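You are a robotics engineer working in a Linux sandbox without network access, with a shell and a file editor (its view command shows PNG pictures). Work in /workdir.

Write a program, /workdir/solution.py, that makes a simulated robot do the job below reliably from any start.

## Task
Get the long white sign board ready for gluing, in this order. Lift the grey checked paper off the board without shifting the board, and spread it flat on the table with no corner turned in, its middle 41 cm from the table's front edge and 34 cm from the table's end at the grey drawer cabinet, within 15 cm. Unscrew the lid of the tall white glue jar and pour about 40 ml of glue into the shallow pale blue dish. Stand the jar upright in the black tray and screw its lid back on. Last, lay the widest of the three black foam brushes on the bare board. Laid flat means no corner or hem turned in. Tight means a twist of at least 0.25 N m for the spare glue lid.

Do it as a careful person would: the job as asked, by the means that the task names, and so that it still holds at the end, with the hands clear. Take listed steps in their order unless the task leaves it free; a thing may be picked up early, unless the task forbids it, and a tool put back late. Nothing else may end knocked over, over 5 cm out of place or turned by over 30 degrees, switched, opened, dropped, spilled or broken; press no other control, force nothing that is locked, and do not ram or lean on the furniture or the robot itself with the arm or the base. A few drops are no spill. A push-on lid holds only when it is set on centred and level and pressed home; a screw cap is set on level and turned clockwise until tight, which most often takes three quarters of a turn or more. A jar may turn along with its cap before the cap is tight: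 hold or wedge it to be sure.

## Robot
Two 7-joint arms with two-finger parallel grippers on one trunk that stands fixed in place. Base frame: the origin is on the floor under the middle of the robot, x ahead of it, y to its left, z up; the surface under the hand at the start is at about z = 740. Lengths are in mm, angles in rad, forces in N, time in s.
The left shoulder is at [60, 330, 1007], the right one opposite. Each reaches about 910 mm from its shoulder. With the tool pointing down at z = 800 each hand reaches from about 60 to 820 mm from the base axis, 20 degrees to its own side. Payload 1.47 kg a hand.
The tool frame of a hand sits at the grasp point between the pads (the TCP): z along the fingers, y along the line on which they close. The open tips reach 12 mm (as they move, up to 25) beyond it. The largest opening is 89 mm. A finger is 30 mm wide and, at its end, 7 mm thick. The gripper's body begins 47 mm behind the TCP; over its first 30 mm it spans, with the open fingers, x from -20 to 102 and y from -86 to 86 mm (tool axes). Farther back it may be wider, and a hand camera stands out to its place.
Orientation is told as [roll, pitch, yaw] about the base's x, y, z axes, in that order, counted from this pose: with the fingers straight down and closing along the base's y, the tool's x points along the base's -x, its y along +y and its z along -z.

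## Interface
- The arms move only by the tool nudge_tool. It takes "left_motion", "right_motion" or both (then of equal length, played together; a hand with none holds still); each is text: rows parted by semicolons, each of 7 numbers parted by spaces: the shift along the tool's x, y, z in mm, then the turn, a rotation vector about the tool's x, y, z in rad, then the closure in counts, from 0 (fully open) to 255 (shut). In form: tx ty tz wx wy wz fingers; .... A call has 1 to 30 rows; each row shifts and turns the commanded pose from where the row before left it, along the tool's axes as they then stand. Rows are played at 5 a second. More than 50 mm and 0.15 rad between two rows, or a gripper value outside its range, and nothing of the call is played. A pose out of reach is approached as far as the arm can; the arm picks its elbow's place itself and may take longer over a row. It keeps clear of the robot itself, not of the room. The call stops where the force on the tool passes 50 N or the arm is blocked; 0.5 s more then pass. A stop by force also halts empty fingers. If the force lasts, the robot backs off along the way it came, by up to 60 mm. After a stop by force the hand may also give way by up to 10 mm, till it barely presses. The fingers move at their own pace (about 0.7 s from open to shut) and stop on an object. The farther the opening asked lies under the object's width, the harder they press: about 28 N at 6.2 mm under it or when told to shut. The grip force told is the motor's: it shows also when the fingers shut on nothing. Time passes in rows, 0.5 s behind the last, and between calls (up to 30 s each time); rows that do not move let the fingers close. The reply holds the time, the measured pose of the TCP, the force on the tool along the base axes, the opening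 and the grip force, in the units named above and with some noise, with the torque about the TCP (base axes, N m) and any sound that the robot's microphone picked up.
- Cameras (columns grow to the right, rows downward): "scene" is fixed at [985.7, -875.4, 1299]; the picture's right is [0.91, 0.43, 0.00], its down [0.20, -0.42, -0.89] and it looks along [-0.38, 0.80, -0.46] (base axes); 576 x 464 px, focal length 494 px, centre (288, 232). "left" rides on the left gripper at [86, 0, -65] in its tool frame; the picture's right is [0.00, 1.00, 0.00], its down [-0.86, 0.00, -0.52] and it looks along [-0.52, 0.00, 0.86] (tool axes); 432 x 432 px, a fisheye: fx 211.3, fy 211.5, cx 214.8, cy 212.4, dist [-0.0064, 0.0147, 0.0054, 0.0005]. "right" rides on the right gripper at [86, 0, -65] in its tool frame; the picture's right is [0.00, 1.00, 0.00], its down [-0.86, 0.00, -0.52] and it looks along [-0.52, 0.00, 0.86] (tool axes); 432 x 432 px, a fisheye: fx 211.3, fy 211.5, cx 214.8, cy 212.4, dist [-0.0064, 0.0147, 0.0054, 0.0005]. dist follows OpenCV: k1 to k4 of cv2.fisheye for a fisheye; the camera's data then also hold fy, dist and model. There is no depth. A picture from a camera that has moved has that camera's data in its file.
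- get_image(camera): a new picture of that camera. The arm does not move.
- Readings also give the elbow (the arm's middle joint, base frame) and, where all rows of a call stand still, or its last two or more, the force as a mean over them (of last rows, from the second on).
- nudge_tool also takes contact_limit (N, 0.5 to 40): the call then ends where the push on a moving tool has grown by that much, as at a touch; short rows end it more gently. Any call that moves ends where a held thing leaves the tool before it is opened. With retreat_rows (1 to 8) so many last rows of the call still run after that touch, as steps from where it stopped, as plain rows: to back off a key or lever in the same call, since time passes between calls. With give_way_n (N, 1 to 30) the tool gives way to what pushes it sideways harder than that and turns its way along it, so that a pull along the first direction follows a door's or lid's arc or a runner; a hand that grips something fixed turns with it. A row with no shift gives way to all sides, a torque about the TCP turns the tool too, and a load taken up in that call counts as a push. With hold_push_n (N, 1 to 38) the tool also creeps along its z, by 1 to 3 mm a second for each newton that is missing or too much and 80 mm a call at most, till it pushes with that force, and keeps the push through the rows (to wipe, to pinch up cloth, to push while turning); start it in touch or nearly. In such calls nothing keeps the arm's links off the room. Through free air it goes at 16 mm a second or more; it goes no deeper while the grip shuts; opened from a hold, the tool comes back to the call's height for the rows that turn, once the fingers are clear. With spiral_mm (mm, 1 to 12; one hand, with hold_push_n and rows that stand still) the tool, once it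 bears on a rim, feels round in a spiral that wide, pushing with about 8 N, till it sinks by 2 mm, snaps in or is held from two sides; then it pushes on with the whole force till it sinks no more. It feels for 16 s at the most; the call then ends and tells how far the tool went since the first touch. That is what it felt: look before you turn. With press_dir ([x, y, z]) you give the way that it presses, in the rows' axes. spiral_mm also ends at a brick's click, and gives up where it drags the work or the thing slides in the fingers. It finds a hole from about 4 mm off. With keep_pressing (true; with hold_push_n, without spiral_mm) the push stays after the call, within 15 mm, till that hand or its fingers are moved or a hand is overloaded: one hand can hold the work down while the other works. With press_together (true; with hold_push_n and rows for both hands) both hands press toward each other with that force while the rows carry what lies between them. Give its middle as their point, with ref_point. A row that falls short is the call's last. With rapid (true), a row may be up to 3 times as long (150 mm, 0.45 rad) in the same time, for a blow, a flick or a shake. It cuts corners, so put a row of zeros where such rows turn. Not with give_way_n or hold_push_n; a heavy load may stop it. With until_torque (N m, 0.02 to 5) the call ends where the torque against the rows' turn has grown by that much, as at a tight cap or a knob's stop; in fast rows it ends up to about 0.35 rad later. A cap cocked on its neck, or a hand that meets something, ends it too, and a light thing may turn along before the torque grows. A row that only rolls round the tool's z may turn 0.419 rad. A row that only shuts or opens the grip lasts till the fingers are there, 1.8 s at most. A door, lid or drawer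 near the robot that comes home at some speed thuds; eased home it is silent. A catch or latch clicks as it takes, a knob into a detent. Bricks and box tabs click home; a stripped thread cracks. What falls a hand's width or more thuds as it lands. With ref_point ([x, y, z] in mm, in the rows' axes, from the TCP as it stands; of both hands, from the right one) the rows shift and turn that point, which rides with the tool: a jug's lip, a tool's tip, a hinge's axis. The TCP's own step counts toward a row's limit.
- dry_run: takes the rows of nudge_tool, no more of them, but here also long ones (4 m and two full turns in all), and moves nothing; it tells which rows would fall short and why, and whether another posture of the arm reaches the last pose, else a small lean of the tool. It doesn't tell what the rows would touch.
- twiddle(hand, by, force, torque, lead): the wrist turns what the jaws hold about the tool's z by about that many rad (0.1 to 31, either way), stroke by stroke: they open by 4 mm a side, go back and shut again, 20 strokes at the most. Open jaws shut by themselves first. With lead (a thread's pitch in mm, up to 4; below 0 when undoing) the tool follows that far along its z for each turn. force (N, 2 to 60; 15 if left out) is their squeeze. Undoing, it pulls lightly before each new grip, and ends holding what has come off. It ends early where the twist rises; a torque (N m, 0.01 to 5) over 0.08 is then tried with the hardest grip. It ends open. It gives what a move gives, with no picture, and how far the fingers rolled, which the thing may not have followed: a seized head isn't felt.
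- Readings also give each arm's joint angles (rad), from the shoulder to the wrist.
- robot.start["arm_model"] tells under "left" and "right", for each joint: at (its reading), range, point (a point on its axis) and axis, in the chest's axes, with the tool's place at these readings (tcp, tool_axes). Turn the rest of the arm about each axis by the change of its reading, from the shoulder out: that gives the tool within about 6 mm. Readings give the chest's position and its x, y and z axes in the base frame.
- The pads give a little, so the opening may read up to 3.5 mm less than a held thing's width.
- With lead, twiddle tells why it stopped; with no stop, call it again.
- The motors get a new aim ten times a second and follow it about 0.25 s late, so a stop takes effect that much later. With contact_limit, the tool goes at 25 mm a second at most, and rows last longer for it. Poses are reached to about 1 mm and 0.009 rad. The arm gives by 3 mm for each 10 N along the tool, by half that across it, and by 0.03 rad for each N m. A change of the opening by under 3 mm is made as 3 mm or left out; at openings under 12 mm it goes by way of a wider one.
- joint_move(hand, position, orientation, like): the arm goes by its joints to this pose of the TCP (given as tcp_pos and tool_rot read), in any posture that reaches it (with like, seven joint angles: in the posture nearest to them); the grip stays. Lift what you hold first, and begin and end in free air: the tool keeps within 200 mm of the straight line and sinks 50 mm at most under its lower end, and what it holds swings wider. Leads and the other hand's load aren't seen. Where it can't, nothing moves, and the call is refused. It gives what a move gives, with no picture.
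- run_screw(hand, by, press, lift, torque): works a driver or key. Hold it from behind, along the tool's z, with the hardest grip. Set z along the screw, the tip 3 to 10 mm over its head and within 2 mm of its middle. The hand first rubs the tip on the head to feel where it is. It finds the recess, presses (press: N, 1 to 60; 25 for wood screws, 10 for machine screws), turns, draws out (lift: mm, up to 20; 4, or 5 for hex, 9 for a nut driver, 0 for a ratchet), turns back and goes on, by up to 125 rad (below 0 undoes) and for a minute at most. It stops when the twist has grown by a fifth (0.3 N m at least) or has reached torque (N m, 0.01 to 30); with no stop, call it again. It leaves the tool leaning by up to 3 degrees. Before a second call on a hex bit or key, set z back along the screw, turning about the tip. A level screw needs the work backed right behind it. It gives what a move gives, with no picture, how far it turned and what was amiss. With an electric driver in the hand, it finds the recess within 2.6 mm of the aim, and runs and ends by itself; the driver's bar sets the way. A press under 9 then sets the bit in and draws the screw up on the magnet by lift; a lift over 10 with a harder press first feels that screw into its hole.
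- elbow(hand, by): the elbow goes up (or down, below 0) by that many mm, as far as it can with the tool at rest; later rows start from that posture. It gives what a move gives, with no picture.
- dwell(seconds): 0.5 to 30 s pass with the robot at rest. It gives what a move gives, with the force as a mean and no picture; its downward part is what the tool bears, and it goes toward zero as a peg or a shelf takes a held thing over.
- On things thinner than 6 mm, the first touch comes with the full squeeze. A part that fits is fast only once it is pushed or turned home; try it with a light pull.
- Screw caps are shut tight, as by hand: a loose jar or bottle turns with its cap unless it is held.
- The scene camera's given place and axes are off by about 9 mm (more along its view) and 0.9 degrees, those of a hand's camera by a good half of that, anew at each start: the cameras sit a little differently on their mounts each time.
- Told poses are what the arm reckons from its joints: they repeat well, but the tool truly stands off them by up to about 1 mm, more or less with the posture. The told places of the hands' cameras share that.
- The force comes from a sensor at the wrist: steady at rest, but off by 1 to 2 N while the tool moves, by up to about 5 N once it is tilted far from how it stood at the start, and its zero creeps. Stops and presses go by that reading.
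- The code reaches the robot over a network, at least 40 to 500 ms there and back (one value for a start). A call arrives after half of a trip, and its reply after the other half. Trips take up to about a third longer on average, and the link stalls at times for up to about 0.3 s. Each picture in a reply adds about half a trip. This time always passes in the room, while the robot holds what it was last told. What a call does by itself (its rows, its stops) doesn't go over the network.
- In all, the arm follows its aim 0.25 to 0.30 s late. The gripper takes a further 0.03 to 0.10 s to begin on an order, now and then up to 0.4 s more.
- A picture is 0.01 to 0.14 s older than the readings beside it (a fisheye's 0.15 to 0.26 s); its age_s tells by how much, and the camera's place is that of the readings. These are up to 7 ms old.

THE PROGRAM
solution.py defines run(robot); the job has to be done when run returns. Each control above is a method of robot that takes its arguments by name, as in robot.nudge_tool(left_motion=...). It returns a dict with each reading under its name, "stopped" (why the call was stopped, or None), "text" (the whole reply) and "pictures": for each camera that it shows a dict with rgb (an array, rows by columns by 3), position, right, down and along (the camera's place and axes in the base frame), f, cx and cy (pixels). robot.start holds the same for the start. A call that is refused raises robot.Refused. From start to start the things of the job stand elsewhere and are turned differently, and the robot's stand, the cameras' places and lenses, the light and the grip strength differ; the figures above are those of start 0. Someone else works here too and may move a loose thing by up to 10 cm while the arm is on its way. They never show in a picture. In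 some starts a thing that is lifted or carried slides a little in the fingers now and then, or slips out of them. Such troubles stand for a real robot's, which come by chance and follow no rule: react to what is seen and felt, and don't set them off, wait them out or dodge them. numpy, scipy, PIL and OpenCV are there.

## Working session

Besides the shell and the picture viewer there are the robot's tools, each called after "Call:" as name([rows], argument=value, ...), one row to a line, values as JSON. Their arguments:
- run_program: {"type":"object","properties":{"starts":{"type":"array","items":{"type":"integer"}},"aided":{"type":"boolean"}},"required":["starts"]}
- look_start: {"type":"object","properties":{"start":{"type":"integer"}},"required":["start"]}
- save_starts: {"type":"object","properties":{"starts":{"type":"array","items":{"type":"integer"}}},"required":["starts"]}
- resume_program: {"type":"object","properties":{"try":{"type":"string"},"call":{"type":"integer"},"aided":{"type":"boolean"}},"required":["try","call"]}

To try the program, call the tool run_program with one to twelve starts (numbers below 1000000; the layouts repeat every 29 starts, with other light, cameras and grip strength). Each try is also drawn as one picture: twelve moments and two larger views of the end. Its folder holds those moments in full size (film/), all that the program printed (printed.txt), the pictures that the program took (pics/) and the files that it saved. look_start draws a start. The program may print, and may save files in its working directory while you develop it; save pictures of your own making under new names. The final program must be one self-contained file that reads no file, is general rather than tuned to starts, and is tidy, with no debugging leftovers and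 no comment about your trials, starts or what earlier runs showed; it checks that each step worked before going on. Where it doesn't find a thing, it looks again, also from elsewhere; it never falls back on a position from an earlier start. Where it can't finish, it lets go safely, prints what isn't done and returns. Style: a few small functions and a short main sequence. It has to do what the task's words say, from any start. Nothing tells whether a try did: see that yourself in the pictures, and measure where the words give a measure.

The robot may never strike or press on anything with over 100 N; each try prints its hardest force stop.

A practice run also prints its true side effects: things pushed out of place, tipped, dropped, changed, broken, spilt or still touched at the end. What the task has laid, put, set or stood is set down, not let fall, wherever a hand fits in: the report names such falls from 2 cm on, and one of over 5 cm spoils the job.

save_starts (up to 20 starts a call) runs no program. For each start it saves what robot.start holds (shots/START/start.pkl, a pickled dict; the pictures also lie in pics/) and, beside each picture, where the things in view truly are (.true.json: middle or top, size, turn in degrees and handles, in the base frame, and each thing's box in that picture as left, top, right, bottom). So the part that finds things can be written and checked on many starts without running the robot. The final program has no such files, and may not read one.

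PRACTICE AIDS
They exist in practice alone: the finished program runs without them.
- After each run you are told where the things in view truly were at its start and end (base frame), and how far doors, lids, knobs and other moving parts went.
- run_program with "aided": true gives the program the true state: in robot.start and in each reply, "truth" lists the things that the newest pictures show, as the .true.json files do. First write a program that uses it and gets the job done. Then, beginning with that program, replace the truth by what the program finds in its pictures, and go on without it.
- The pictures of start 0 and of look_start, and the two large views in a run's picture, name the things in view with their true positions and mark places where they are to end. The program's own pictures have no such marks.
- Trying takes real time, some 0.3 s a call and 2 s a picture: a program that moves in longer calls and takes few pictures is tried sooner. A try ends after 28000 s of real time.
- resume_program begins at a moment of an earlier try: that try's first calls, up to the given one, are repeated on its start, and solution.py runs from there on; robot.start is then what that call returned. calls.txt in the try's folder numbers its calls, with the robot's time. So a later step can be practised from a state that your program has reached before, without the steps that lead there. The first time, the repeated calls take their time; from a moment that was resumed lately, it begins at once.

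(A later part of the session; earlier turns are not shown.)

```bash
cd /workdir; cat dev/parts/b_vision.py
```

```text
# ---------------------------------------------------------------- pictures

GRIPPER_ROW = 362


def project(picture, points):
    """The pixels (column, row) at which a hand camera's picture shows points."""
    rays = points - picture["position"]
    x, y, z = (rays @ np.array(picture[axis]) for axis in ("right", "down", "along"))
    off = np.hypot(x, y).clip(1e-9)
    angle = np.arctan2(off, z)
    scale = angle * (1 + sum(k * angle ** (2 * n + 2) for n, k in enumerate(picture["dist"]))) / off
    return picture["cx"] + picture["f"] * scale * x, picture["cy"] + picture["fy"] * scale * y


def balance(rgb):
    """A picture's colours with the cast taken out and the table's white as 1."""
    part = rgb[30:240, 50:-50].reshape(-1, 3).astype(np.float32)
    grey = part.mean(1)
    sound = part[(grey > 0.6 * np.percentile(grey, 92)) & (part.max(1) < 250)]
    cast = np.median(sound / sound.mean(1, keepdims=True), axis=0) if len(sound) > 200 else np.ones(3)
    brightest = 254 / cast.max()
    return np.float32(np.minimum(rgb / cast, brightest) / min(np.percentile(grey, 88), brightest))


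def colours(picture, points):
    """The colours at a sheet of points; NaN where the picture does not show them."""
    u, v = project(picture, points)
    seen = cv2.remap(picture["rgb"], np.float32(u), np.float32(v), cv2.INTER_LINEAR)
    hidden = (v < 1) | (v > GRIPPER_ROW) | (np.abs(u - picture["cx"]) > 210) | (np.hypot(u - picture["cx"], v - picture["cy"]) > 232)
    rays = points - picture["position"]
    distances = np.linalg.norm(rays, axis=-1)
    for centre, radius in picture["in_front"]:
        offset = centre - picture["position"]
        along = rays @ offset / distances
        hidden |= (along > 0) & (along < distances) & (offset @ offset - along ** 2 < radius ** 2)
    seen[hidden] = np.nan
    return seen


def brightness(rgb):
    return rgb.mean(-1)


def warmth(rgb):
    return (rgb[..., 0] - rgb[..., 2]) / (rgb[..., 0] + rgb[..., 2] + 0.2)


def teal(rgb):
    return (rgb[..., 1] + rgb[..., 2] - 2 * rgb[..., 0]) / (rgb[..., 1] + rgb[..., 2] + 2 * rgb[..., 0] + 0.4)


def ramp(values, none, full):
    return np.clip((values - none) / (full - none), 0, 1)


class Plan:
    """The pictures put together as a map of the level z, each place taken from the steepest view of it."""

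    def __init__(self, pictures, near, z, cell):
        low, high = ([130, -800], [1250, 1050]) if near is None else (near[0][:2] - near[1], near[0][:2] + near[1])
        self.low, self.cell = np.array(low, float), cell
        self.x, self.y = np.meshgrid(np.arange(low[0], high[0], cell), np.arange(low[1], high[1], cell), indexing="ij")
        points = np.stack([self.x, self.y, np.full_like(self.x, z)], -1)
        self.rgb, nearest = np.ones(points.shape, np.float32), np.full(self.x.shape, np.inf)
        for picture in pictures:
            seen = colours(picture, points)
            distance = np.linalg.norm(points - picture["position"], axis=-1)
            better = np.isfinite(seen[..., 0]) & (distance < nearest) & (distance < 2.4 * (picture["position"][2] - z))
            self.rgb[better], nearest[better] = seen[better], distance[better]
        self.known = np.isfinite(nearest)
        self.light = self.rgb.mean(2)

    def blur(self, image, mm):
        return cv2.GaussianBlur(image.astype(np.float32), (0, 0), mm / self.cell)

    def best(self, pattern, azimuths, least):
        """Where a pattern fits best, if its score reaches least.

        The pattern lists (weight, map, points): each adds the map's mean over the points, given along and across.
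        """
        known = self.known.astype(np.float32)
        size = int(max(np.linalg.norm(points, axis=1).max() for _, _, points in pattern) / self.cell) + 1
        found = []
        for azimuth in azimuths:
            score = 0
            for weight, image, points in pattern:
                kernel = np.zeros((2 * size + 1,) * 2, np.float32)
                np.add.at(kernel, tuple(np.round(points @ turn(-azimuth * UP)[:2, :2] / self.cell + size).astype(int).T), 1 / len(points))
                total, share = (cv2.filter2D(np.float32(a), -1, kernel, borderType=cv2.BORDER_CONSTANT) for a in (image * known, known))
                score = score + weight * total / share.clip(0.6 if weight > 0 else 0.2)
            cell = np.unravel_index(score.argmax(), score.shape)
            found.append((score[cell], self.x[cell], self.y[cell], 100 * azimuth))

        def misfit(guess):
            total = 0
            for weight, image, points in pattern:
                cells = ((points @ turn(-guess[2] / 100 * UP)[:2, :2] + guess[:2] - self.low) / self.cell).T
                values, share = (ndimage.map_coordinates(a, cells, order=1).mean() for a in (image * known, known))
                total -= weight * values / max(share, 0.6 if weight > 0 else 0.2)
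            return total

        guess = np.array(max(found)[1:])
        fit = minimize(misfit, guess, method="Nelder-Mead", options={"initial_simplex": guess + 4 * np.eye(4, 3), "xatol": 0.2})
        self.score = -fit.fun  # AID
        SCORES.append(self.score)  # AID
        return Spot(at_height(fit.x, TABLE), fit.x[2] / 100) if -fit.fun >= least else None


SCORES = []  # AID


def patch(along, across, step=2.0):
    """The points of a rectangle, from its bounds along and across."""
    axes = [np.linspace(low, high, int((high - low) / step) + 1) for low, high in (along, across)]
    return np.stack(np.meshgrid(*axes), -1).reshape(-1, 2)


def frame(size, inner, outer, step=2.0):
    """The points that lie between inner and outer outside the edge of a rectangle."""
    half = np.array(size) / 2
    points = patch((-half[0] - outer, half[0] + outer), (-half[1] - outer, half[1] + outer), step)
    return points[(np.abs(points) - half).max(1) >= inner]


def ring(inner, outer, step=2.0):
    points = patch((-outer, outer), (-outer, outer), step)
    radii = np.linalg.norm(points, axis=1)
    return points[(radii >= inner) & (radii <= outer)]


def fit_circle(picture, centre, radius, measure, reach):
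    """Fits a level circle of about that radius to an edge near it, across which measure(colour) falls outward.

    Gives its centre, its radius and the share of it that shows as an edge.
    """
    normals = np.array([heading(azimuth) for azimuth in np.linspace(0, 2 * np.pi, 90, endpoint=False)])
    circle = np.array([centre[0], centre[1], radius])
    for span in (reach, reach / 2, 2.0):
        offsets = circle[2] + np.arange(-span - 1.5, span + 1.51, 0.25)
        middle = at_height(circle, centre[2])
        profiles = ndimage.gaussian_filter1d(measure(colours(picture, middle + normals[:, None] * offsets[:, None])), 1.0, 0, mode="wrap")
        falls = np.nan_to_num(-ndimage.gaussian_filter1d(profiles, 3.0, 1, order=1, mode="nearest"))[:, 6:-6]
        edges = (middle + normals * offsets[6:-6][falls.argmax(1), None])[:, :2]
        weights = np.sqrt(falls.max(1).clip(0, 0.004) / 0.004)

        def misses(guess):
            return np.linalg.norm(edges - guess[:2], axis=1) - guess[2]

        circle = least_squares(lambda guess: np.append(weights * misses(guess), guess[2] - radius), circle, loss="cauchy", f_scale=span / 5).x
    return at_height(circle, centre[2]), circle[2], np.mean((np.abs(misses(circle)) < 1.0) & (weights > 0.6))


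# ---------------------------------------------------------------- finding things

def around(spot, radius):
    return spot and (spot.point, radius)


def find_paper(pictures, near=None):
    plan = Plan(pictures, around(near, 300), BOARD_TOP, 3.0)
    mean = plan.blur(plan.light, 9)
    grain = np.sqrt(plan.blur((plan.light - plan.blur(plan.light, 5)) ** 2, 9)) / mean.clip(0.1)
    checked = ramp(grain, 0.025, 0.055) * ramp(mean, 0.22, 0.35) * ramp(plan.blur(np.abs(warmth(plan.rgb)), 9), 0.2, 0.12)
    dim = ramp(mean / cv2.dilate(mean, np.ones((75, 75))), 0.93, 0.75) * checked
    inside = patch((-PAPER_SIZE[0] / 2, PAPER_SIZE[0] / 2), (-PAPER_SIZE[1] / 2, PAPER_SIZE[1] / 2), 4)
    return plan.best([(1, dim, inside), (-0.5, dim, frame(PAPER_SIZE, 2, 24, 4))], np.arange(0, np.pi, 0.13), 0.5)


def find_tray(pictures, near=None):
    plan = Plan(pictures, around(near, 230), TRAY_TOP - 4, 2.5)
    dark = ramp(plan.light, 0.55, 0.3)
    inside = patch((-TRAY_SIZE[0] / 2, TRAY_SIZE[0] / 2), (-TRAY_SIZE[1] / 2, TRAY_SIZE[1] / 2), 3)
    black = dark * ramp(np.abs(warmth(plan.rgb)), 0.15, 0.08)
    return plan.best([(1, black, inside), (-0.6, dark, frame(TRAY_SIZE, 2, 16, 3))], np.arange(0, np.pi, 0.13), 0.6)


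def find_dish(pictures, near=None):
    plan = Plan(pictures, around(near, 200), DISH_TOP, 2.5)
    rgb = plan.blur(plan.rgb, 2)
    blue = ramp(teal(rgb), 0.015, 0.045) * ramp(np.abs(rgb[..., 2] - rgb[..., 1]) / (plan.light + 0.1), 0.08, 0.04)
    return plan.best([(1, blue, ring(DISH_RADIUS - 12, DISH_RADIUS)), (-1, blue, ring(DISH_RADIUS + 2, DISH_RADIUS + 16))], [0.0], 0.5)


def find_brush(pictures, near=None, surface=TABLE):
    """The brush with a head of the widest kind: its neck, and the azimuth from handle to head."""
    plan = Plan(pictures, around(near, 230), surface + 8, 2.5 if near else 4.0)
    dark = ramp(plan.light, 0.6, 0.4) * ramp(warmth(plan.rgb), 0.12, 0.07)
    wood = ramp(warmth(plan.rgb), 0.04, 0.12) * ramp(plan.light, 0.3, 0.45)
    flanks = [patch(*bounds, 2.5) for way in (-1, 1) for bounds in (((-90, -8), sorted((11 * way, 19 * way))), ((6, 56), sorted((27 * way, 36 * way))))]
    rims = np.vstack([patch((4, 60), sorted((17 * way, 23 * way)), 2.5) for way in (-1, 1)])
    pattern = [(0.5, wood, patch((-96, 0), (-3, 3))), (-0.5, wood, np.vstack(flanks[::2])), (0.25, dark, patch((0, 62), (-14, 14), 2.5)),
               (0.25, dark, rims), (-0.1, dark, np.vstack(flanks[1::2] + [patch((-14, -3), (-24, 24))]))]
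    return plan.best(pattern, np.arange(0, 2 * np.pi, 0.1), 0.6)


def lid_likeness(plan):
    """For each place of the plan, how much it looks like the middle of the plain white lid."""
    light = plan.blur(plan.light, 1.2)
    slope = np.stack(np.gradient(light, plan.cell), -1) * ndimage.binary_erosion(plan.known, iterations=3)[..., None]
    steep = np.linalg.norm(slope, axis=-1)
    axis = np.arange(-16, 17) * plan.cell
    offsets = np.stack(np.meshgrid(axis, axis, indexing="ij"), -1)
    radii = np.linalg.norm(offsets, axis=-1).clip(1e-6)

    def mean(image, where, factor=1.0):
        return cv2.filter2D(np.float32(image), -1, np.float32(factor * where / where.sum()))

    rim, face = np.abs(radii - LID_RADIUS) < 1.8, radii < LID_RADIUS - 6
    edge = -sum(mean(slope[..., k] / (steep + 0.006), rim, offsets[..., k] / radii) for k in (0, 1))
    flaws = ramp(steep, 0.004, 0.02) + ramp(light, 0.8, 0.6) + ramp(np.abs(plan.blur(teal(plan.rgb), 3)), 0.015, 0.04)
    in_dish = mean(ramp(teal(plan.rgb), 0.02, 0.045), np.abs(radii - LID_RADIUS - 6) < 3)
    return edge - mean(flaws, face) - 0.5 * in_dish, mean(plan.known, radii < LID_RADIUS + 4) > 0.97


def find_lid(pictures, near=None, top=TABLE + LID_ON_JAR):
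    """The jar's lid with its top at that height."""
    plans = [Plan([picture], around(near, 170), top, 2.2) for picture in pictures]
    scores, shown = map(np.array, zip(*map(lid_likeness, plans)))
    score = (scores * shown).sum(0) / np.sqrt(shown.sum(0).clip(1))
    cell = np.unravel_index(score.argmax(), score.shape)
    SCORES.append(score[cell])  # AID
    if score[cell] < 0.25:
        return None
    centre = np.array([plans[0].x[cell], plans[0].y[cell], top])
    if len(pictures) == 1:
        centre = fit_circle(pictures[0], centre, LID_RADIUS, brightness, 4.0)[0]
    return Spot(at_height(centre, TABLE))


def find_board(pictures, near=None):
    """The bare board, by the thin shadow round it."""
    plan = Plan(pictures, around(near, 450), BOARD_TOP - 2, 3.0)
    groove = cv2.morphologyEx(plan.blur(plan.light, 1.5), cv2.MORPH_BLACKHAT, np.ones((7, 7)))
    line = plan.blur(cv2.dilate(np.float32(ramp(groove, 0.015, 0.06)), np.ones((3, 3))), 2)
    pattern = [(1, line, frame(BOARD_SIZE, -2, 2, 3)), (-1, np.maximum(line, ramp(plan.light, 0.7, 0.5)), frame(BOARD_SIZE, -75, -12, 7))]
    return plan.best(pattern, np.arange(0, np.pi, 0.04), 0.6)


def find_corner(pictures, near=None):
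    """The table's front corner at its left end, where the drawer cabinet stands."""
    plan = Plan(pictures, None, TABLE, 6.0)
    white = ramp(plan.light, 0.5, 0.7)
    strips = [np.vstack([patch(band, (-400, -40), 6), patch((40, 280), [-bound for bound in band[::-1]], 6)]) for band in ((3, 40), (-40, -3))]
    return plan.best([(1, white, strips[0]), (-1, white, strips[1])], [0.0], 0.6)


def find_mouth(pictures, near):
    """The open jar in the tray, by the bright rim round its dark inside."""
    centre, _, share = fit_circle(pictures[0], at_height(near.point, TRAY_FLOOR + JAR_HEIGHT), MOUTH_RADIUS, lambda rgb: -brightness(rgb), 8.0)
    SCORES.append(share)  # AID
    return Spot(at_height(centre, TABLE)) if share > 0.5 else None


def glue_in_dish(picture, dish):
    """How many ml the puddle in the dish holds, by its width; this reads finely only till the floor is covered."""
    rim, radius, share = fit_circle(picture, at_height(dish, DISH_TOP), DISH_RADIUS, teal, 8.0)
    if share < 0.3:
        raise Trouble("the dish is not where it was")
    level = DISH_TOP - 24
    plan = Plan([picture], (rim, 60), level, 0.5)
    part = (DISH_TOP - level) / (picture["position"][2] - level)
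    through = [(1 - part) * along + part * picture["position"][k] - rim[k] for k, along in enumerate((plan.x, plan.y))]
    inside = np.maximum(np.hypot(*through), np.hypot(plan.x - rim[0], plan.y - rim[1])) < radius - 3
    cream = (plan.blur(warmth(plan.rgb), 0.7) > 0.015) & inside & (plan.light > 0.45)
    labels, count = ndimage.label(ndimage.binary_opening(cream, iterations=2))
    if not count:
        return 0.0
    puddle = np.argwhere(labels == 1 + np.bincount(labels.ravel())[1:].argmax()).astype(np.int32)
    width = np.sqrt(cv2.contourArea(cv2.convexHull(puddle)) / np.pi) * plan.cell * DISH_RADIUS / radius
    SCORES.append((round(float(width), 1), round(float(radius), 1), round(float(share), 2)))  # AID
    return float(np.interp(width, [0, 12, 24, 33, 39.3, 41.2, 43.8], [0, 2.3, 9, 17, 25, 33, 57]))


FINDERS = dict(corner=find_corner, paper=find_paper, board=find_board, tray=find_tray, dish=find_dish,
               jar=find_lid, mouth=find_mouth, brush=find_brush)
```

```bash
cd /workdir; cat dev/parts/c_steps.py
```

```text
# ---------------------------------------------------------------- the bench

def log(bench, tag, *values):  # AID
    print("%6.1f #%d %s" % (bench.robot.now, bench.robot.n, tag), *[np.round(v, 2) if isinstance(v, (float, np.ndarray)) else v for v in values])  # AID


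def view_pose(point, distance, azimuth, lean):
    """The pose from which the hand's camera has point at that distance, well clear of the fingers."""
    rot = pointing(azimuth, lean)
    return point - rot @ (CAMERA_MOUNT + distance * np.array([-0.3, 0.0, 0.95])), rot


class Bench:
    """The two hands and what is known of the table."""

    def __init__(self, robot):
        self.robot = robot
        self.hands = [Hand(robot, "left"), Hand(robot, "right")]
        self.holder = self.turner = None
        self.spots, self.overview = {}, []
        self.setbacks, self.tilted = 0, 0.0

    def other(self, hand):
        return self.hands[hand is self.hands[0]]

    def free_hands(self):
        return [hand for hand in self.hands if hand.holds != "jar"]

    def things(self, jar=True):
        """What stands in the arms' way, as cylinders."""
        own = [("dish", DISH_RADIUS, DISH_TOP)] + jar * [("jar", JAR_RADIUS, TRAY_FLOOR + LID_ON_JAR)]
        return [[*self.spots[name].point[:2], radius, top] for name, radius, top in own if name in self.spots]

    def go(self, options, things=(), width=OPEN, alone=True):
        """Takes the hand of the best option to the first pose of its path, with the other hand out of the way."""
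        for hand, path, posture in rank(options, things, width)[:5]:
            if alone and self.other(hand) in self.free_hands():
                self.park(self.other(hand))
            try:
                hand.travel(path[0], posture)
                return hand, path
            except self.robot.Refused:
                continue
        raise Trouble("no arm finds a way there")

    def park(self, hand):
        spot = np.array([300.0, hand.sign * 600, TRAVEL + 80])
        if np.linalg.norm(hand.p - spot) > 10:
            self.go([(hand, abs(way - 0.6), [(spot, pointing(hand.sign * way))]) for way in (0.6, 0.0, 1.2, -0.6)], alone=False)

    def look(self, hand):
        picture = dict(self.robot.get_image(camera=hand.side)["pictures"][hand.side])
        picture["rgb"] = balance(picture["rgb"])
        picture["position"] = np.array(picture["position"]) - hand.rot @ hand.camera_error
        picture["in_front"] = hand.balls(6) + self.other(hand).balls()
        return picture

    def survey(self, *names):
        """Looks for things over the whole table, and from other places again for those that do not show."""
        left, right = self.hands
        views = ((right, 430, -330, 0.1), (left, 430, 650, 0.1), (right, 740, -230, 0.55),
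                 (right, 430, -480, 0.1), (left, 740, 250, 0.55), (left, 430, 130, 0.1))
        for shift in (0, 90, -90):
            self.overview = []
            for hand, x, y, lean in views:
                if hand in self.free_hands():
                    rot = pointing(shift / 300, lean)
                    self.go([(hand, 0, [(np.array([x, y + shift, TABLE + 420]) - rot @ CAMERA_MOUNT, rot)])], alone=False)
                    self.overview.append(self.look(hand))
            found = {name: FINDERS[name](self.overview) for name in names}
            log(self, "survey", np.array(SCORES[-len(names):]), *[self.robot.miss(name, spot) for name, spot in found.items()])  # AID
            self.spots.update({name: spot for name, spot in found.items() if spot})
            names = [name for name in names if not found[name]]
            if not names:
                return
        raise Trouble("the %s is not to be seen" % names[0])

    def locate(self, name, distance=280.0):
        """Looks at a thing from close by, and if it does not show, from farther off and from other sides."""
        for farther, swing in ((0, 0.0), (110, 0.6), (110, -0.6)):
            point, options = self.spots[name].point, []
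            for hand, lean in itertools.product(self.free_hands(), (0.1, 0.25, 0.5, 0.7, 0.9)):
                azimuth = azimuth_of(point - hand.arm.shoulder) + swing
                cost = abs(lean - 0.25) + apart(point, hand.arm.shoulder) / 1000
                options.append((hand, cost, [view_pose(point, distance + farther, azimuth, lean)]))
            if self.glance(self.go(options, self.things())[0], name):
                return self.spots[name]
        self.survey(name)
        return self.spots[name]

    def glance(self, hand, name):
        """Looks for a thing from where the hand is."""
        spot = FINDERS[name]([self.look(hand)], self.spots[name])
        log(self, "glance", hand.side, self.robot.miss(name, spot), SCORES[-1])  # AID
        if spot:
            self.spots[name] = spot
        return spot

    def confirm(self, hand, name, within=15.0):
        """Makes sure that a thing is still where it was last seen."""
        point, seen = self.spots[name].point, self.glance(hand, name)
        if not seen or apart(seen.point, point) > within:
            raise Trouble("the %s is not where it was" % name)
        return seen

    def free_places(self, near, gap):
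        """Points of the bare table round near, nearest first, that have a gap to everything on it."""
        plan = Plan(self.overview, (near, 280), TABLE, 4.0)
        rgb = plan.blur(plan.rgb, 3)
        bare = plan.known & (brightness(rgb) > 0.6) & (np.ptp(rgb, axis=2) < 0.08)
        gaps = ndimage.distance_transform_edt(bare) * plan.cell
        taken = [(self.spots[name].point, radius) for name, radius in (("dish", DISH_RADIUS), ("tray", 70), ("paper", 130))]
        for radius, azimuth in itertools.product((50, 90, 130, 180), np.arange(12) * np.pi / 6):
            point = at_height(near, TABLE) + radius * heading(azimuth)
            cell = tuple(np.int32((point[:2] - plan.low) / plan.cell))
            if min(gaps[cell], *[apart(point, centre) - size for centre, size in taken]) > gap:
                yield point


# ---------------------------------------------------------------- paper

PINCH, PINCH_INSET = 52.0, 22.0


def pinch_pose(middle, azimuth, reach, lean, surface):
    """The fingertips on a sheet, near the edge that lies reach back from its middle."""
    rot = pointing(azimuth, lean)
    return at_height(middle, surface) - (reach - PINCH_INSET) * heading(azimuth) - rot @ [-15 * (lean > 0), 0, 24], rot


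def press(hand, openings, force):
    """Works the fingers while their tips bear on the table."""
    hand.fingers(*[openings[0]] * 3, *openings, *[openings[-1]] * 3, hold_push_n=force, press_dir=(hand.rot.T @ -UP).tolist())


def move_paper(bench):
    """Pinches the paper up by one edge and spreads it at its place, unless it lies there."""
    paper, goal = bench.locate("paper", 330), bench.spots["corner"].point + PAPER_GOAL
    if apart(paper.point, goal) < 90:
        return True
    options, carry = [], TABLE + 135
    for hand, quarter, lean, azimuth in itertools.product(bench.hands, range(4), np.arange(0, 0.85, 0.1), (-0.3, 0.0, 0.3)):
        reach = PAPER_SIZE[quarter % 2] / 2
        take = pinch_pose(paper.point, paper.azimuth + quarter * np.pi / 2, reach, lean, BOARD_TOP)
        lay = pinch_pose(goal, azimuth, reach, lean, TABLE)
        options.append((hand, lean + quarter % 2 + abs(azimuth), [raised(take, carry), take, raised(take, carry), raised(lay, carry), lay]))
    hand, (_, take, lift, over, lay) = bench.go(options, bench.things(), PINCH)
    bench.confirm(hand, "paper")
    hand.opening = PINCH
    hand.move(above(take, 12))
    hand.touch(above(take, -12))
    press(hand, np.linspace(PINCH, SHUT, 8), 4 + 2 * min(bench.setbacks, 3))
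    hand.move(lift, step=10)
    log(bench, "paper lifted", hand.side, hand.width, take[1][:, 2])  # AID
    if hand.width < 0.7:
        raise Trouble("the paper did not come along")
    hand.holds = "paper"
    hand.move(over, above(lay, 14), step=18, swing=0.07)
    hand.touch(above(lay, -12), 2)
    press(hand, np.linspace(SHUT, PINCH + 12, 12), 5)
    hand.holds = None
    hand.move(above(lay, 40), step=10)
    bench.spots.update(board=bench.spots.get("board", paper), paper=Spot(goal))


# ---------------------------------------------------------------- taking the jar

HOLD_LEAN, HOLD_HEIGHT, HOLD_SHORT = np.pi / 2 - 0.175, 59.0, 10.0
CARRY = DISH_TOP + 20 + HOLD_HEIGHT
LID_GRIP, LID_OPENING, STROKE, PITCH = LID_ON_JAR + 9, 65.0, 0.55, 3.0


def hold_pose(axis, azimuth, foot):
    """A level hand round the body of a jar that stands at the height foot."""
    return at_height(axis, foot + HOLD_HEIGHT) - HOLD_SHORT * heading(azimuth), pointing(azimuth, HOLD_LEAN)


def pour_pose(hand, dish, azimuth, tilt):
    """The held jar tilted with its lip over the middle of the dish."""
    along = heading(azimuth)
    lip = (JAR_HEIGHT - HOLD_HEIGHT) * np.sin(tilt) + 22 * np.cos(tilt) + 5
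    p = at_height(dish, CARRY) - hand.sign * lip * np.cross(UP, along) - HOLD_SHORT * along
    return p, turn(-hand.sign * tilt * along) @ pointing(azimuth, HOLD_LEAN)


def lid_path(axis, azimuth, foot):
    """Over the lid, then round it at both ends of a stroke, with the camera away from the hand that holds the jar."""
    p = at_height(axis, foot + LID_GRIP)
    return [(at_height(p, TRAVEL), pointing(azimuth))] + [(p, pointing(azimuth + way * STROKE)) for way in (-1, 1)]


def hold_azimuths(hand):
    return -hand.sign * np.arange(0.7, 2.4, 0.2)


def lid_rooms(bench, holder, axis, foot):
    paths = [lid_path(axis, azimuth, foot) for azimuth in hold_azimuths(holder)]
    return rehearse(bench.other(holder).arm, paths, bench.things(jar=False), LID_OPENING)[0]


def plan_hold(bench, holder, axis):
    """The best way for this hand to hold a jar at axis, with pouring and the tray in mind: room, azimuth, posture."""
    dish, tray, azimuths = bench.spots["dish"].point, bench.spots["tray"].point, hold_azimuths(holder)
    pairs, paths = list(itertools.product(azimuths, azimuths)), []
    for first, last in pairs:
        take, stand = hold_pose(axis, first, TABLE), hold_pose(tray, last, TRAY_FLOOR)
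        pours = [pour_pose(holder, dish, (first + last) / 2, tilt) for tilt in (0, 1.7, 0)]
        paths.append([take, raised(take, CARRY), *pours, raised(stand, CARRY), stand])
    rooms, postures = rehearse(holder.arm, paths, bench.things(jar=False), 2 * JAR_RADIUS)
    lids = np.minimum.outer(lid_rooms(bench, holder, axis, TABLE), lid_rooms(bench, holder, tray, TRAY_FLOOR))
    rooms = np.minimum(rooms, lids.ravel())
    best = np.argmax(rooms - [0.02 * (abs(first - last) + abs(abs(first) - 1.5)) for first, last in pairs])
    return rooms[best], pairs[best][0], postures[best]


def sight_lid(bench, turner, azimuth):
    """Finds the jar's lid from above with the hand turned two ways, which also shows how its camera is off."""
    over = at_height(bench.spots["jar"].point, TRAVEL)
    path = bench.go([(turner, 0, [(over, pointing(azimuth + way * STROKE)) for way in (-1, 1)])])[1]
    first, first_rot = bench.confirm(turner, "jar", 25), turner.rot
    turner.move(path[1])
    second = bench.confirm(turner, "jar")
    error = np.linalg.solve((turner.rot - first_rot)[:2, :2], (second.point - first.point)[:2])
    turner.camera_error[:2] += error
    second.point[:2] -= turner.rot[:2, :2] @ error
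    log(bench, "calibrated", turner.camera_error, bench.robot.miss("jar", second))  # AID
    return second.point


def shift_jar(bench, turner, azimuth, place):
    """Carries the shut jar by its lid to a place where the other hand gets at it."""
    take = at_height(sight_lid(bench, turner, azimuth), TABLE + LID_GRIP), pointing(azimuth)
    lay = at_height(place, take[0][2]), take[1]
    turner.opening = OPEN
    turner.move(above(take, 35))
    if turner.touch(take):
        raise Trouble("the fingers do not get round the lid")
    turner.grip(2 * LID_RADIUS, "lid")
    turner.holds = "shut jar"
    turner.move(above(take, 40), above(lay, 40), above(lay, 15), step=10)
    turner.touch(above(lay, -8), 2)
    turner.fingers(56, LID_OPENING, OPEN)
    turner.holds, bench.spots["jar"] = None, Spot(place)


def take_jar(bench):
    """One hand takes hold of the jar's body where it stands; the other is to turn the lid."""
    jar = (bench.locate("jar") if bench.setbacks else bench.spots["jar"]).point
    for place in itertools.chain([jar], bench.free_places(jar, JAR_RADIUS + 20)):
        room, azimuth, posture, holder = max(((*plan_hold(bench, hand, place), hand) for hand in bench.hands), key=lambda plan: plan[0])
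        if room > 0.4:
            break
    else:
        raise Trouble("no hand gets at the jar")
    log(bench, "hold plan", holder.side, room, azimuth, posture, place - jar)  # AID
    turner = bench.other(holder)
    if place is not jar:
        shift_jar(bench, turner, azimuth, place)
    axis = sight_lid(bench, turner, azimuth)
    take = hold_pose(axis, azimuth, TABLE)
    bench.park(turner)
    holder.opening = OPEN
    holder.travel(raised(take, TABLE + LID_ON_JAR + 40), posture)
    bench.confirm(holder, "jar")
    if holder.touch(take):
        raise Trouble("the fingers do not get round the jar")
    holder.move(take, within=0.7)
    holder.grip(2 * JAR_RADIUS - 1, "jar")
    holder.holds, bench.holder, bench.turner = "jar", holder, turner
    log(bench, "jar held", holder.width, holder.joints)  # AID
    return True


# ---------------------------------------------------------------- the lid

def roll_rows(angle, opening, sink=0.0, swing=0.28):
    """Rows that turn a hand about its fingers' axis, clockwise from above for a positive angle."""
    count = int(abs(angle) / swing) + 1
    return [(UP * sink / count, UP * angle / count, opening)] * count


def regrip_rows(angle, sink=0.0):
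    return [(STILL, STILL, LID_OPENING)] + roll_rows(angle, LID_OPENING, sink) + [(STILL, STILL, 54.0), (STILL, STILL, SHUT)]


def lid_resists(turner, idle, rows=()):
    """Plays rows, then pulls the gripped lid up by 3 mm and tells whether the jar holds it back."""
    stopped = turner.play([*rows, (-3 * UP, STILL, SHUT)] + [(STILL, STILL, SHUT)] * 3)
    if stopped:
        raise Trouble(stopped)
    turner.expect(2 * LID_RADIUS, "lid")
    return (idle - turner.force)[2] > 1.5


def reach_lid(bench, foot, way):
    """The turning hand grips the lid on the held jar, at one end of a stroke. Gives the force read with nothing held."""
    turner, azimuth = bench.turner, bench.holder.azimuth
    bench.go([(turner, 0, lid_path(bench.spots["jar"].point, azimuth, foot))])
    grip = lid_path(bench.confirm(turner, "jar").point, azimuth, foot)[way]
    turner.opening = LID_OPENING
    turner.move(above(grip, 32), within=0.6)
    if turner.touch(grip):
        raise Trouble("the fingers do not get round the lid")
    idle = turner.feel()
    turner.grip(2 * LID_RADIUS, "lid")
    return idle


def unscrew(bench, foot=TABLE):
    """Turns the lid back stroke by stroke till it comes away."""
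    turner, rows = bench.turner, []
    idle = reach_lid(bench, foot, 1)
    for _ in range(16):
        held = lid_resists(turner, idle, rows + roll_rows(-2 * STROKE, SHUT, -PITCH * STROKE / np.pi))
        log(bench, "pull", turner.width, turner.force - idle, turner.p[2])  # AID
        if not held and not turner.touch(above(turner.pose, 16), 6):
            turner.holds = "lid"
            turner.rise()
            turner.expect(2 * LID_RADIUS, "lid")
            return True
        rows = [(3 * UP, STILL, SHUT)] + regrip_rows(2 * STROKE)
    raise Trouble("the lid does not come off")


def seat_lid(bench):
    """Sets the lid on the jar's neck, feeling round for it if it lands on the rim."""
    holder, turner = bench.holder, bench.turner
    bench.spots["mouth"] = bench.spots["jar"]
    bench.go([(turner, 0, lid_path(bench.spots["mouth"].point, holder.azimuth, TRAY_FLOOR))])
    bench.spots["jar"] = bench.confirm(turner, "mouth")
    seat = above(lid_path(bench.spots["jar"].point, holder.azimuth, TRAY_FLOOR)[2], PITCH)
    turner.expect(2 * LID_RADIUS, "lid")
    turner.move(above(seat, 24), within=0.5)
    bench.look(holder), bench.look(turner)  # AID
    turner.touch(above(seat, -4), 3)
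    log(bench, "lid set", turner.p - seat[0], turner.width); bench.robot.tell("spare glue lid", "spare glue jar")  # AID
    if turner.p[2] > seat[0][2] + 2.5:
        said = turner.fingers(SHUT, SHUT, SHUT, hold_push_n=8, spiral_mm=6)
        log(bench, "spiral", turner.p - seat[0], said); bench.robot.tell("spare glue lid")  # AID
    turner.fingers(56, LID_OPENING)
    turner.holds = None
    turner.move(seat, step=4, within=0.7)
    idle = turner.feel()
    turner.grip(2 * LID_RADIUS, "lid")
    return idle


def lid_is_tight(turner, free_moment):
    """Turns on by very little at a time and reads the twist."""
    for _ in range(6):
        turner.play(roll_rows(0.03, SHUT) + [(STILL, STILL, SHUT)] * 2)
        print("      twist", turner.moment - free_moment)  # AID
        if (turner.moment - free_moment)[2] > 0.36:
            return True
    return False


def screw_on(bench):
    """Turns the lid clockwise till it is tight, and takes both hands off the jar."""
    holder, turner = bench.holder, bench.turner
    idle = seat_lid(bench) if turner.holds else reach_lid(bench, TRAY_FLOOR, 2)
    free_moment, turned = turner.moment, 0.0
    for _ in range(14):
        start = turner.rot
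        sink = min(PITCH * STROKE / np.pi, turner.p[2] - TRAY_FLOOR - LID_GRIP)
        stopped = turner.play(roll_rows(2 * STROKE, SHUT, sink, 0.1), until_torque=0.45)
        turner.expect(2 * LID_RADIUS, "lid")
        tight = stopped and lid_is_tight(turner, free_moment)
        stroke = Rotation.from_matrix(start.T @ turner.rot).as_rotvec()[2]
        turned += stroke
        log(bench, "screw", turned, turner.p[2], turner.force - idle, turner.width, stopped and stopped[:20])  # AID
        if tight:
            break
        turner.play(regrip_rows(-stroke))
    else:
        raise Trouble("the lid does not get tight")
    bench.look(holder); bench.robot.tell("spare glue lid", "spare glue jar")  # AID
    if not lid_resists(turner, idle, roll_rows(-0.05, SHUT)[:0]):
        raise Trouble("the lid does not hold")
    turner.fingers(56, LID_OPENING)
    bench.park(turner)
    holder.fingers(60, 70, OPEN)
    holder.holds = None
    holder.rise()
    return True


# ---------------------------------------------------------------- carrying the open jar

JAR_TILTS, JAR_KEEPS = (40, 50, 55, 60, 65, 70, 78, 84, 90, 96), (163, 150, 141, 130, 114, 94, 61, 38, 19, 5)


def pour_options(bench, dish):
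    holder = bench.holder
    return [(holder, 0.1 * abs(azimuth - holder.azimuth),
             [raised(holder.pose, CARRY)] + [pour_pose(holder, dish, azimuth, tilt) for tilt in (0, 1.7)])
            for azimuth in hold_azimuths(holder)]


def stand_options(bench, tray):
    holder, options = bench.holder, []
    for azimuth, room in zip(hold_azimuths(holder), lid_rooms(bench, holder, tray, TRAY_FLOOR)):
        stand = hold_pose(tray, azimuth, TRAY_FLOOR)
        if room > 0:
            options.append((holder, 0.05 * abs(azimuth - holder.azimuth) - 2 * room, [raised(holder.pose, CARRY), raised(stand, CARRY), stand]))
    return options


def watch(bench, point, aside, height):
    """The turning hand's camera looks at point past the jar that hangs over it."""
    holder, along = bench.holder, heading(bench.holder.azimuth)
    in_the_way = [[*(holder.p - back * along)[:2], 70, CARRY + 130] for back in (90, 190)]
    in_the_way += [[*(point - holder.sign * side * np.cross(UP, along))[:2], 35, CARRY + 45] for side in (0, 50, 90)]
    options = []
    for offset, twist, up in itertools.product((0, -0.4, 0.4), (-1.8, -1.57, -1.2, 1.2, 1.57, 1.8), (height, height + 40)):
        azimuth = holder.azimuth + aside + offset
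        rot = pointing(azimuth + twist)
        pose = at_height(point, TABLE + up) + 0.68 * up * heading(azimuth) - rot @ CAMERA_MOUNT, rot
        options.append((bench.turner, abs(offset) + up / 100 + 0.3 * abs(twist), [pose]))
    bench.go(options, bench.things(jar=False) + in_the_way, 2 * LID_RADIUS)


def bring_jar(bench, name, options):
    """Carries the jar over the dish or the tray and has the other hand see that this is still there."""
    holder, point = bench.holder, bench.spots[name].point
    bench.park(bench.turner)
    path = rank(options(bench, point), bench.things(jar=False), 2 * JAR_RADIUS, from_here=True)[0][1]
    holder.move(*path[:2], step=14, swing=0.07)
    holder.expect(2 * JAR_RADIUS - 1, "jar")
    for aside, height in ((0, 190), (0.9, 280), (-0.9, 280)):
        watch(bench, point, aside, height)
        seen = bench.glance(bench.turner, name)
        if seen and not aside and apart(seen.point, point) < 20:
            return seen.point
        if seen:
            raise Trouble("the %s has been moved" % name)
    bench.survey(name)
    raise Trouble("the %s has been moved" % name)


def pour(bench):
    """Tips the jar by small steps till the puddle shows how much has run, then by the angle that gives the rest."""
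    holder, dish = bench.holder, bring_jar(bench, "dish", pour_options)
    azimuth = holder.azimuth

    def tip(degrees, seconds):
        holder.move(pour_pose(holder, dish, azimuth, np.radians(degrees)), swing=0.06)
        bench.robot.dwell(seconds=seconds)
        ml = glue_in_dish(bench.look(bench.turner), dish)
        log(bench, "puddle", degrees, ml, SCORES[-1] if ml else "")  # AID
        return ml

    try:
        for bench.tilted in np.arange(max(bench.tilted, 45), JAR_TILTS[-1], 3):
            poured = tip(bench.tilted, 0.8)
            if poured > 1 and (poured := tip(bench.tilted, 2.5)) > 7:
                break
        else:
            raise Trouble("no glue shows in the dish")
        keep = np.interp(bench.tilted, JAR_TILTS, JAR_KEEPS) - max(GLUE_ML - poured, 0)
        bench.tilted = np.interp(keep, JAR_KEEPS[::-1], JAR_TILTS[::-1])
        tip(bench.tilted, 5)
        if tip(45, 2) < 22:
            raise Trouble("there is too little glue in the dish")
    finally:
        holder.move(pour_pose(holder, dish, azimuth, 0), swing=0.1)
    return True


def stand_jar(bench):
    """Sets the jar down in the tray, lets it find its feet and grips it anew."""
    holder, tray = bench.holder, bring_jar(bench, "tray", stand_options)
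    stand = hold_pose(tray, holder.azimuth, TRAY_FLOOR)
    bench.turner.rise()
    holder.move(raised(stand, CARRY), above(stand, 25), step=8)
    if not holder.touch(above(stand, -8), 2):
        raise Trouble("the jar does not come to stand")
    log(bench, "stood", holder.p - stand[0], holder.joints)  # AID
    holder.fingers(58, 62, 66)
    holder.move(stand, within=0.7)
    holder.grip(2 * JAR_RADIUS - 1, "jar")
    bench.spots["jar"] = Spot(tray)
    return True


# ---------------------------------------------------------------- brush

BRUSH_OPENING, HANDLE, BRUSH_ENDS = 36.0, 10.0, (-100.0, 65.0)


def brush_pose(neck, azimuth, surface, flip, lean, sway=0.0):
    """The fingers round a lying brush's handle, a little behind its neck."""
    rot = turn(sway * heading(azimuth)) @ pointing(azimuth + flip, lean)
    return at_height(neck, surface + 2) - 25 * heading(azimuth) - rot @ [-15 * np.sign(lean), 0, 25], rot


def on_board(point, board, margin=0.0):
    return np.all(np.abs(turn(-board.azimuth * UP) @ (point - board.point))[:2] < np.array(BOARD_SIZE) / 2 - margin)


def move_brush(bench):
    """Takes the brush by its handle and lays it along the board, unless it lies there."""
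    board, brush = bench.locate("board", 400), bench.locate("brush")
    if all(on_board(brush.point + end * heading(brush.azimuth), board) for end in BRUSH_ENDS):
        return True
    options, carry, surface = [], TABLE + 160, BOARD_TOP if on_board(brush.point, board) else TABLE
    for hand, flip, lean, way, along, sway in itertools.product(
            bench.hands, (0, np.pi), (0, 0.3, 0.55), (0, np.pi), (-120, -60, 0, 60, 120), (0, -0.3, 0.3)):
        take = brush_pose(brush.point, brush.azimuth, surface, flip, lean)
        lay = brush_pose(board.point + (along + 18) * heading(board.azimuth + way), board.azimuth + way, BOARD_TOP, flip, lean, sway)
        if max(apart(pose[0], hand.arm.shoulder) for pose in (take, lay)) < 860:
            middle = at_height((take[0] + lay[0]) / 2, carry), pointing(azimuth_of(lay[0] - hand.arm.shoulder), lean)
            options.append((hand, lean + 2 * abs(sway) + abs(along) / 500,
                            [raised(take, carry), take, raised(take, carry), middle, raised(lay, carry), lay]))
    hand, (_, take, lift, middle, over, lay) = bench.go(options, bench.things(), BRUSH_OPENING)
    log(bench, "brush plan", hand.side, take[0], take[1][:, 2], lay[0], lay[1][:, 2])  # AID
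    take = take[0] + bench.confirm(hand, "brush").point - brush.point, take[1]
    hand.opening = BRUSH_OPENING
    hand.move(above(take, 20))
    hand.touch(take)
    hand.grip(HANDLE, "brush")
    hand.holds = "brush"
    hand.move(lift, step=12)
    hand.move(middle, over, above(lay, 20), step=20)
    hand.expect(HANDLE, "brush")
    hand.touch(above(lay, -8), 2)
    log(bench, "brush down", hand.width, hand.p - lay[0])  # AID
    hand.fingers(14, 18, 22, 22)
    hand.holds = None
    hand.move(above(lay, 40), step=10)
    bench.spots["brush"] = Spot(at_height(lay[0], TABLE))


# ---------------------------------------------------------------- the job

def look_round(bench):
    bench.survey("corner", "paper", "tray", "dish", "jar", "brush")
    return True


def insist(bench, step, tries=6):
    """Repeats a step till it reports that its work is done."""
    bench.setbacks, reason = 0, "it does not stay in place"
    for _ in range(tries):
        try:
            if step(bench):
                return
        except (Trouble, bench.robot.Refused) as trouble:
            log(bench, "TROUBLE " + step.__name__, str(trouble)[:200])  # AID
            bench.setbacks, reason = bench.setbacks + 1, str(trouble)
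            for hand in bench.hands:
                if hand.holds in ("paper", "brush", "shut jar"):
                    set_down(bench, hand)
    raise Trouble(reason)


def set_down(bench, hand):
    """Lowers what the hand still holds onto the bare table, and lets go."""
    standing = hand.holds == "jar" and hand.p[2] < TRAY_FLOOR + HOLD_HEIGHT + 3
    if hand.holds and hand.width > 0.7 and not standing:
        place = next(bench.free_places(hand.p, 40), hand.p)
        hand.move((at_height(place, hand.p[2]), hand.rot), step=14)
        hand.touch(raised(hand.pose, TABLE + 20), 2)
    hand.fingers(*np.linspace(hand.width, min(hand.width + 30, OPEN), 4))
    hand.holds = None


def let_go(bench):
    """Leaves both hands empty and clear of the table."""
    for hand in sorted(bench.hands, key=lambda hand: hand.holds == "jar"):
        try:
            if hand.holds or hand.opening == SHUT:
                set_down(bench, hand)
            bench.park(hand)
        except (Trouble, bench.robot.Refused) as trouble:
            print("The %s hand is not clear: %s" % (hand.side, trouble))


STEPS = ((look_round, "find the things"), (move_paper, "spread the paper on the table"), (take_jar, "hold the jar"),
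         (unscrew, "unscrew the lid"), (pour, "pour the glue"), (stand_jar, "stand the jar in the tray"),
         (screw_on, "screw the lid on"), (move_brush, "lay the brush on the board"))


def run(robot):
    robot = Logged(robot)  # AID
    bench = Bench(robot)
    for index, (step, _) in enumerate(STEPS):
        if step.__name__ in SKIP: bench.spots.setdefault("board", bench.spots["paper"]); continue  # AID
        try:
            insist(bench, step)
        except Trouble as trouble:
            print("Not done (%s): %s." % (trouble, ", ".join(words for _, words in STEPS[index:])))
            break
    let_go(bench)
```

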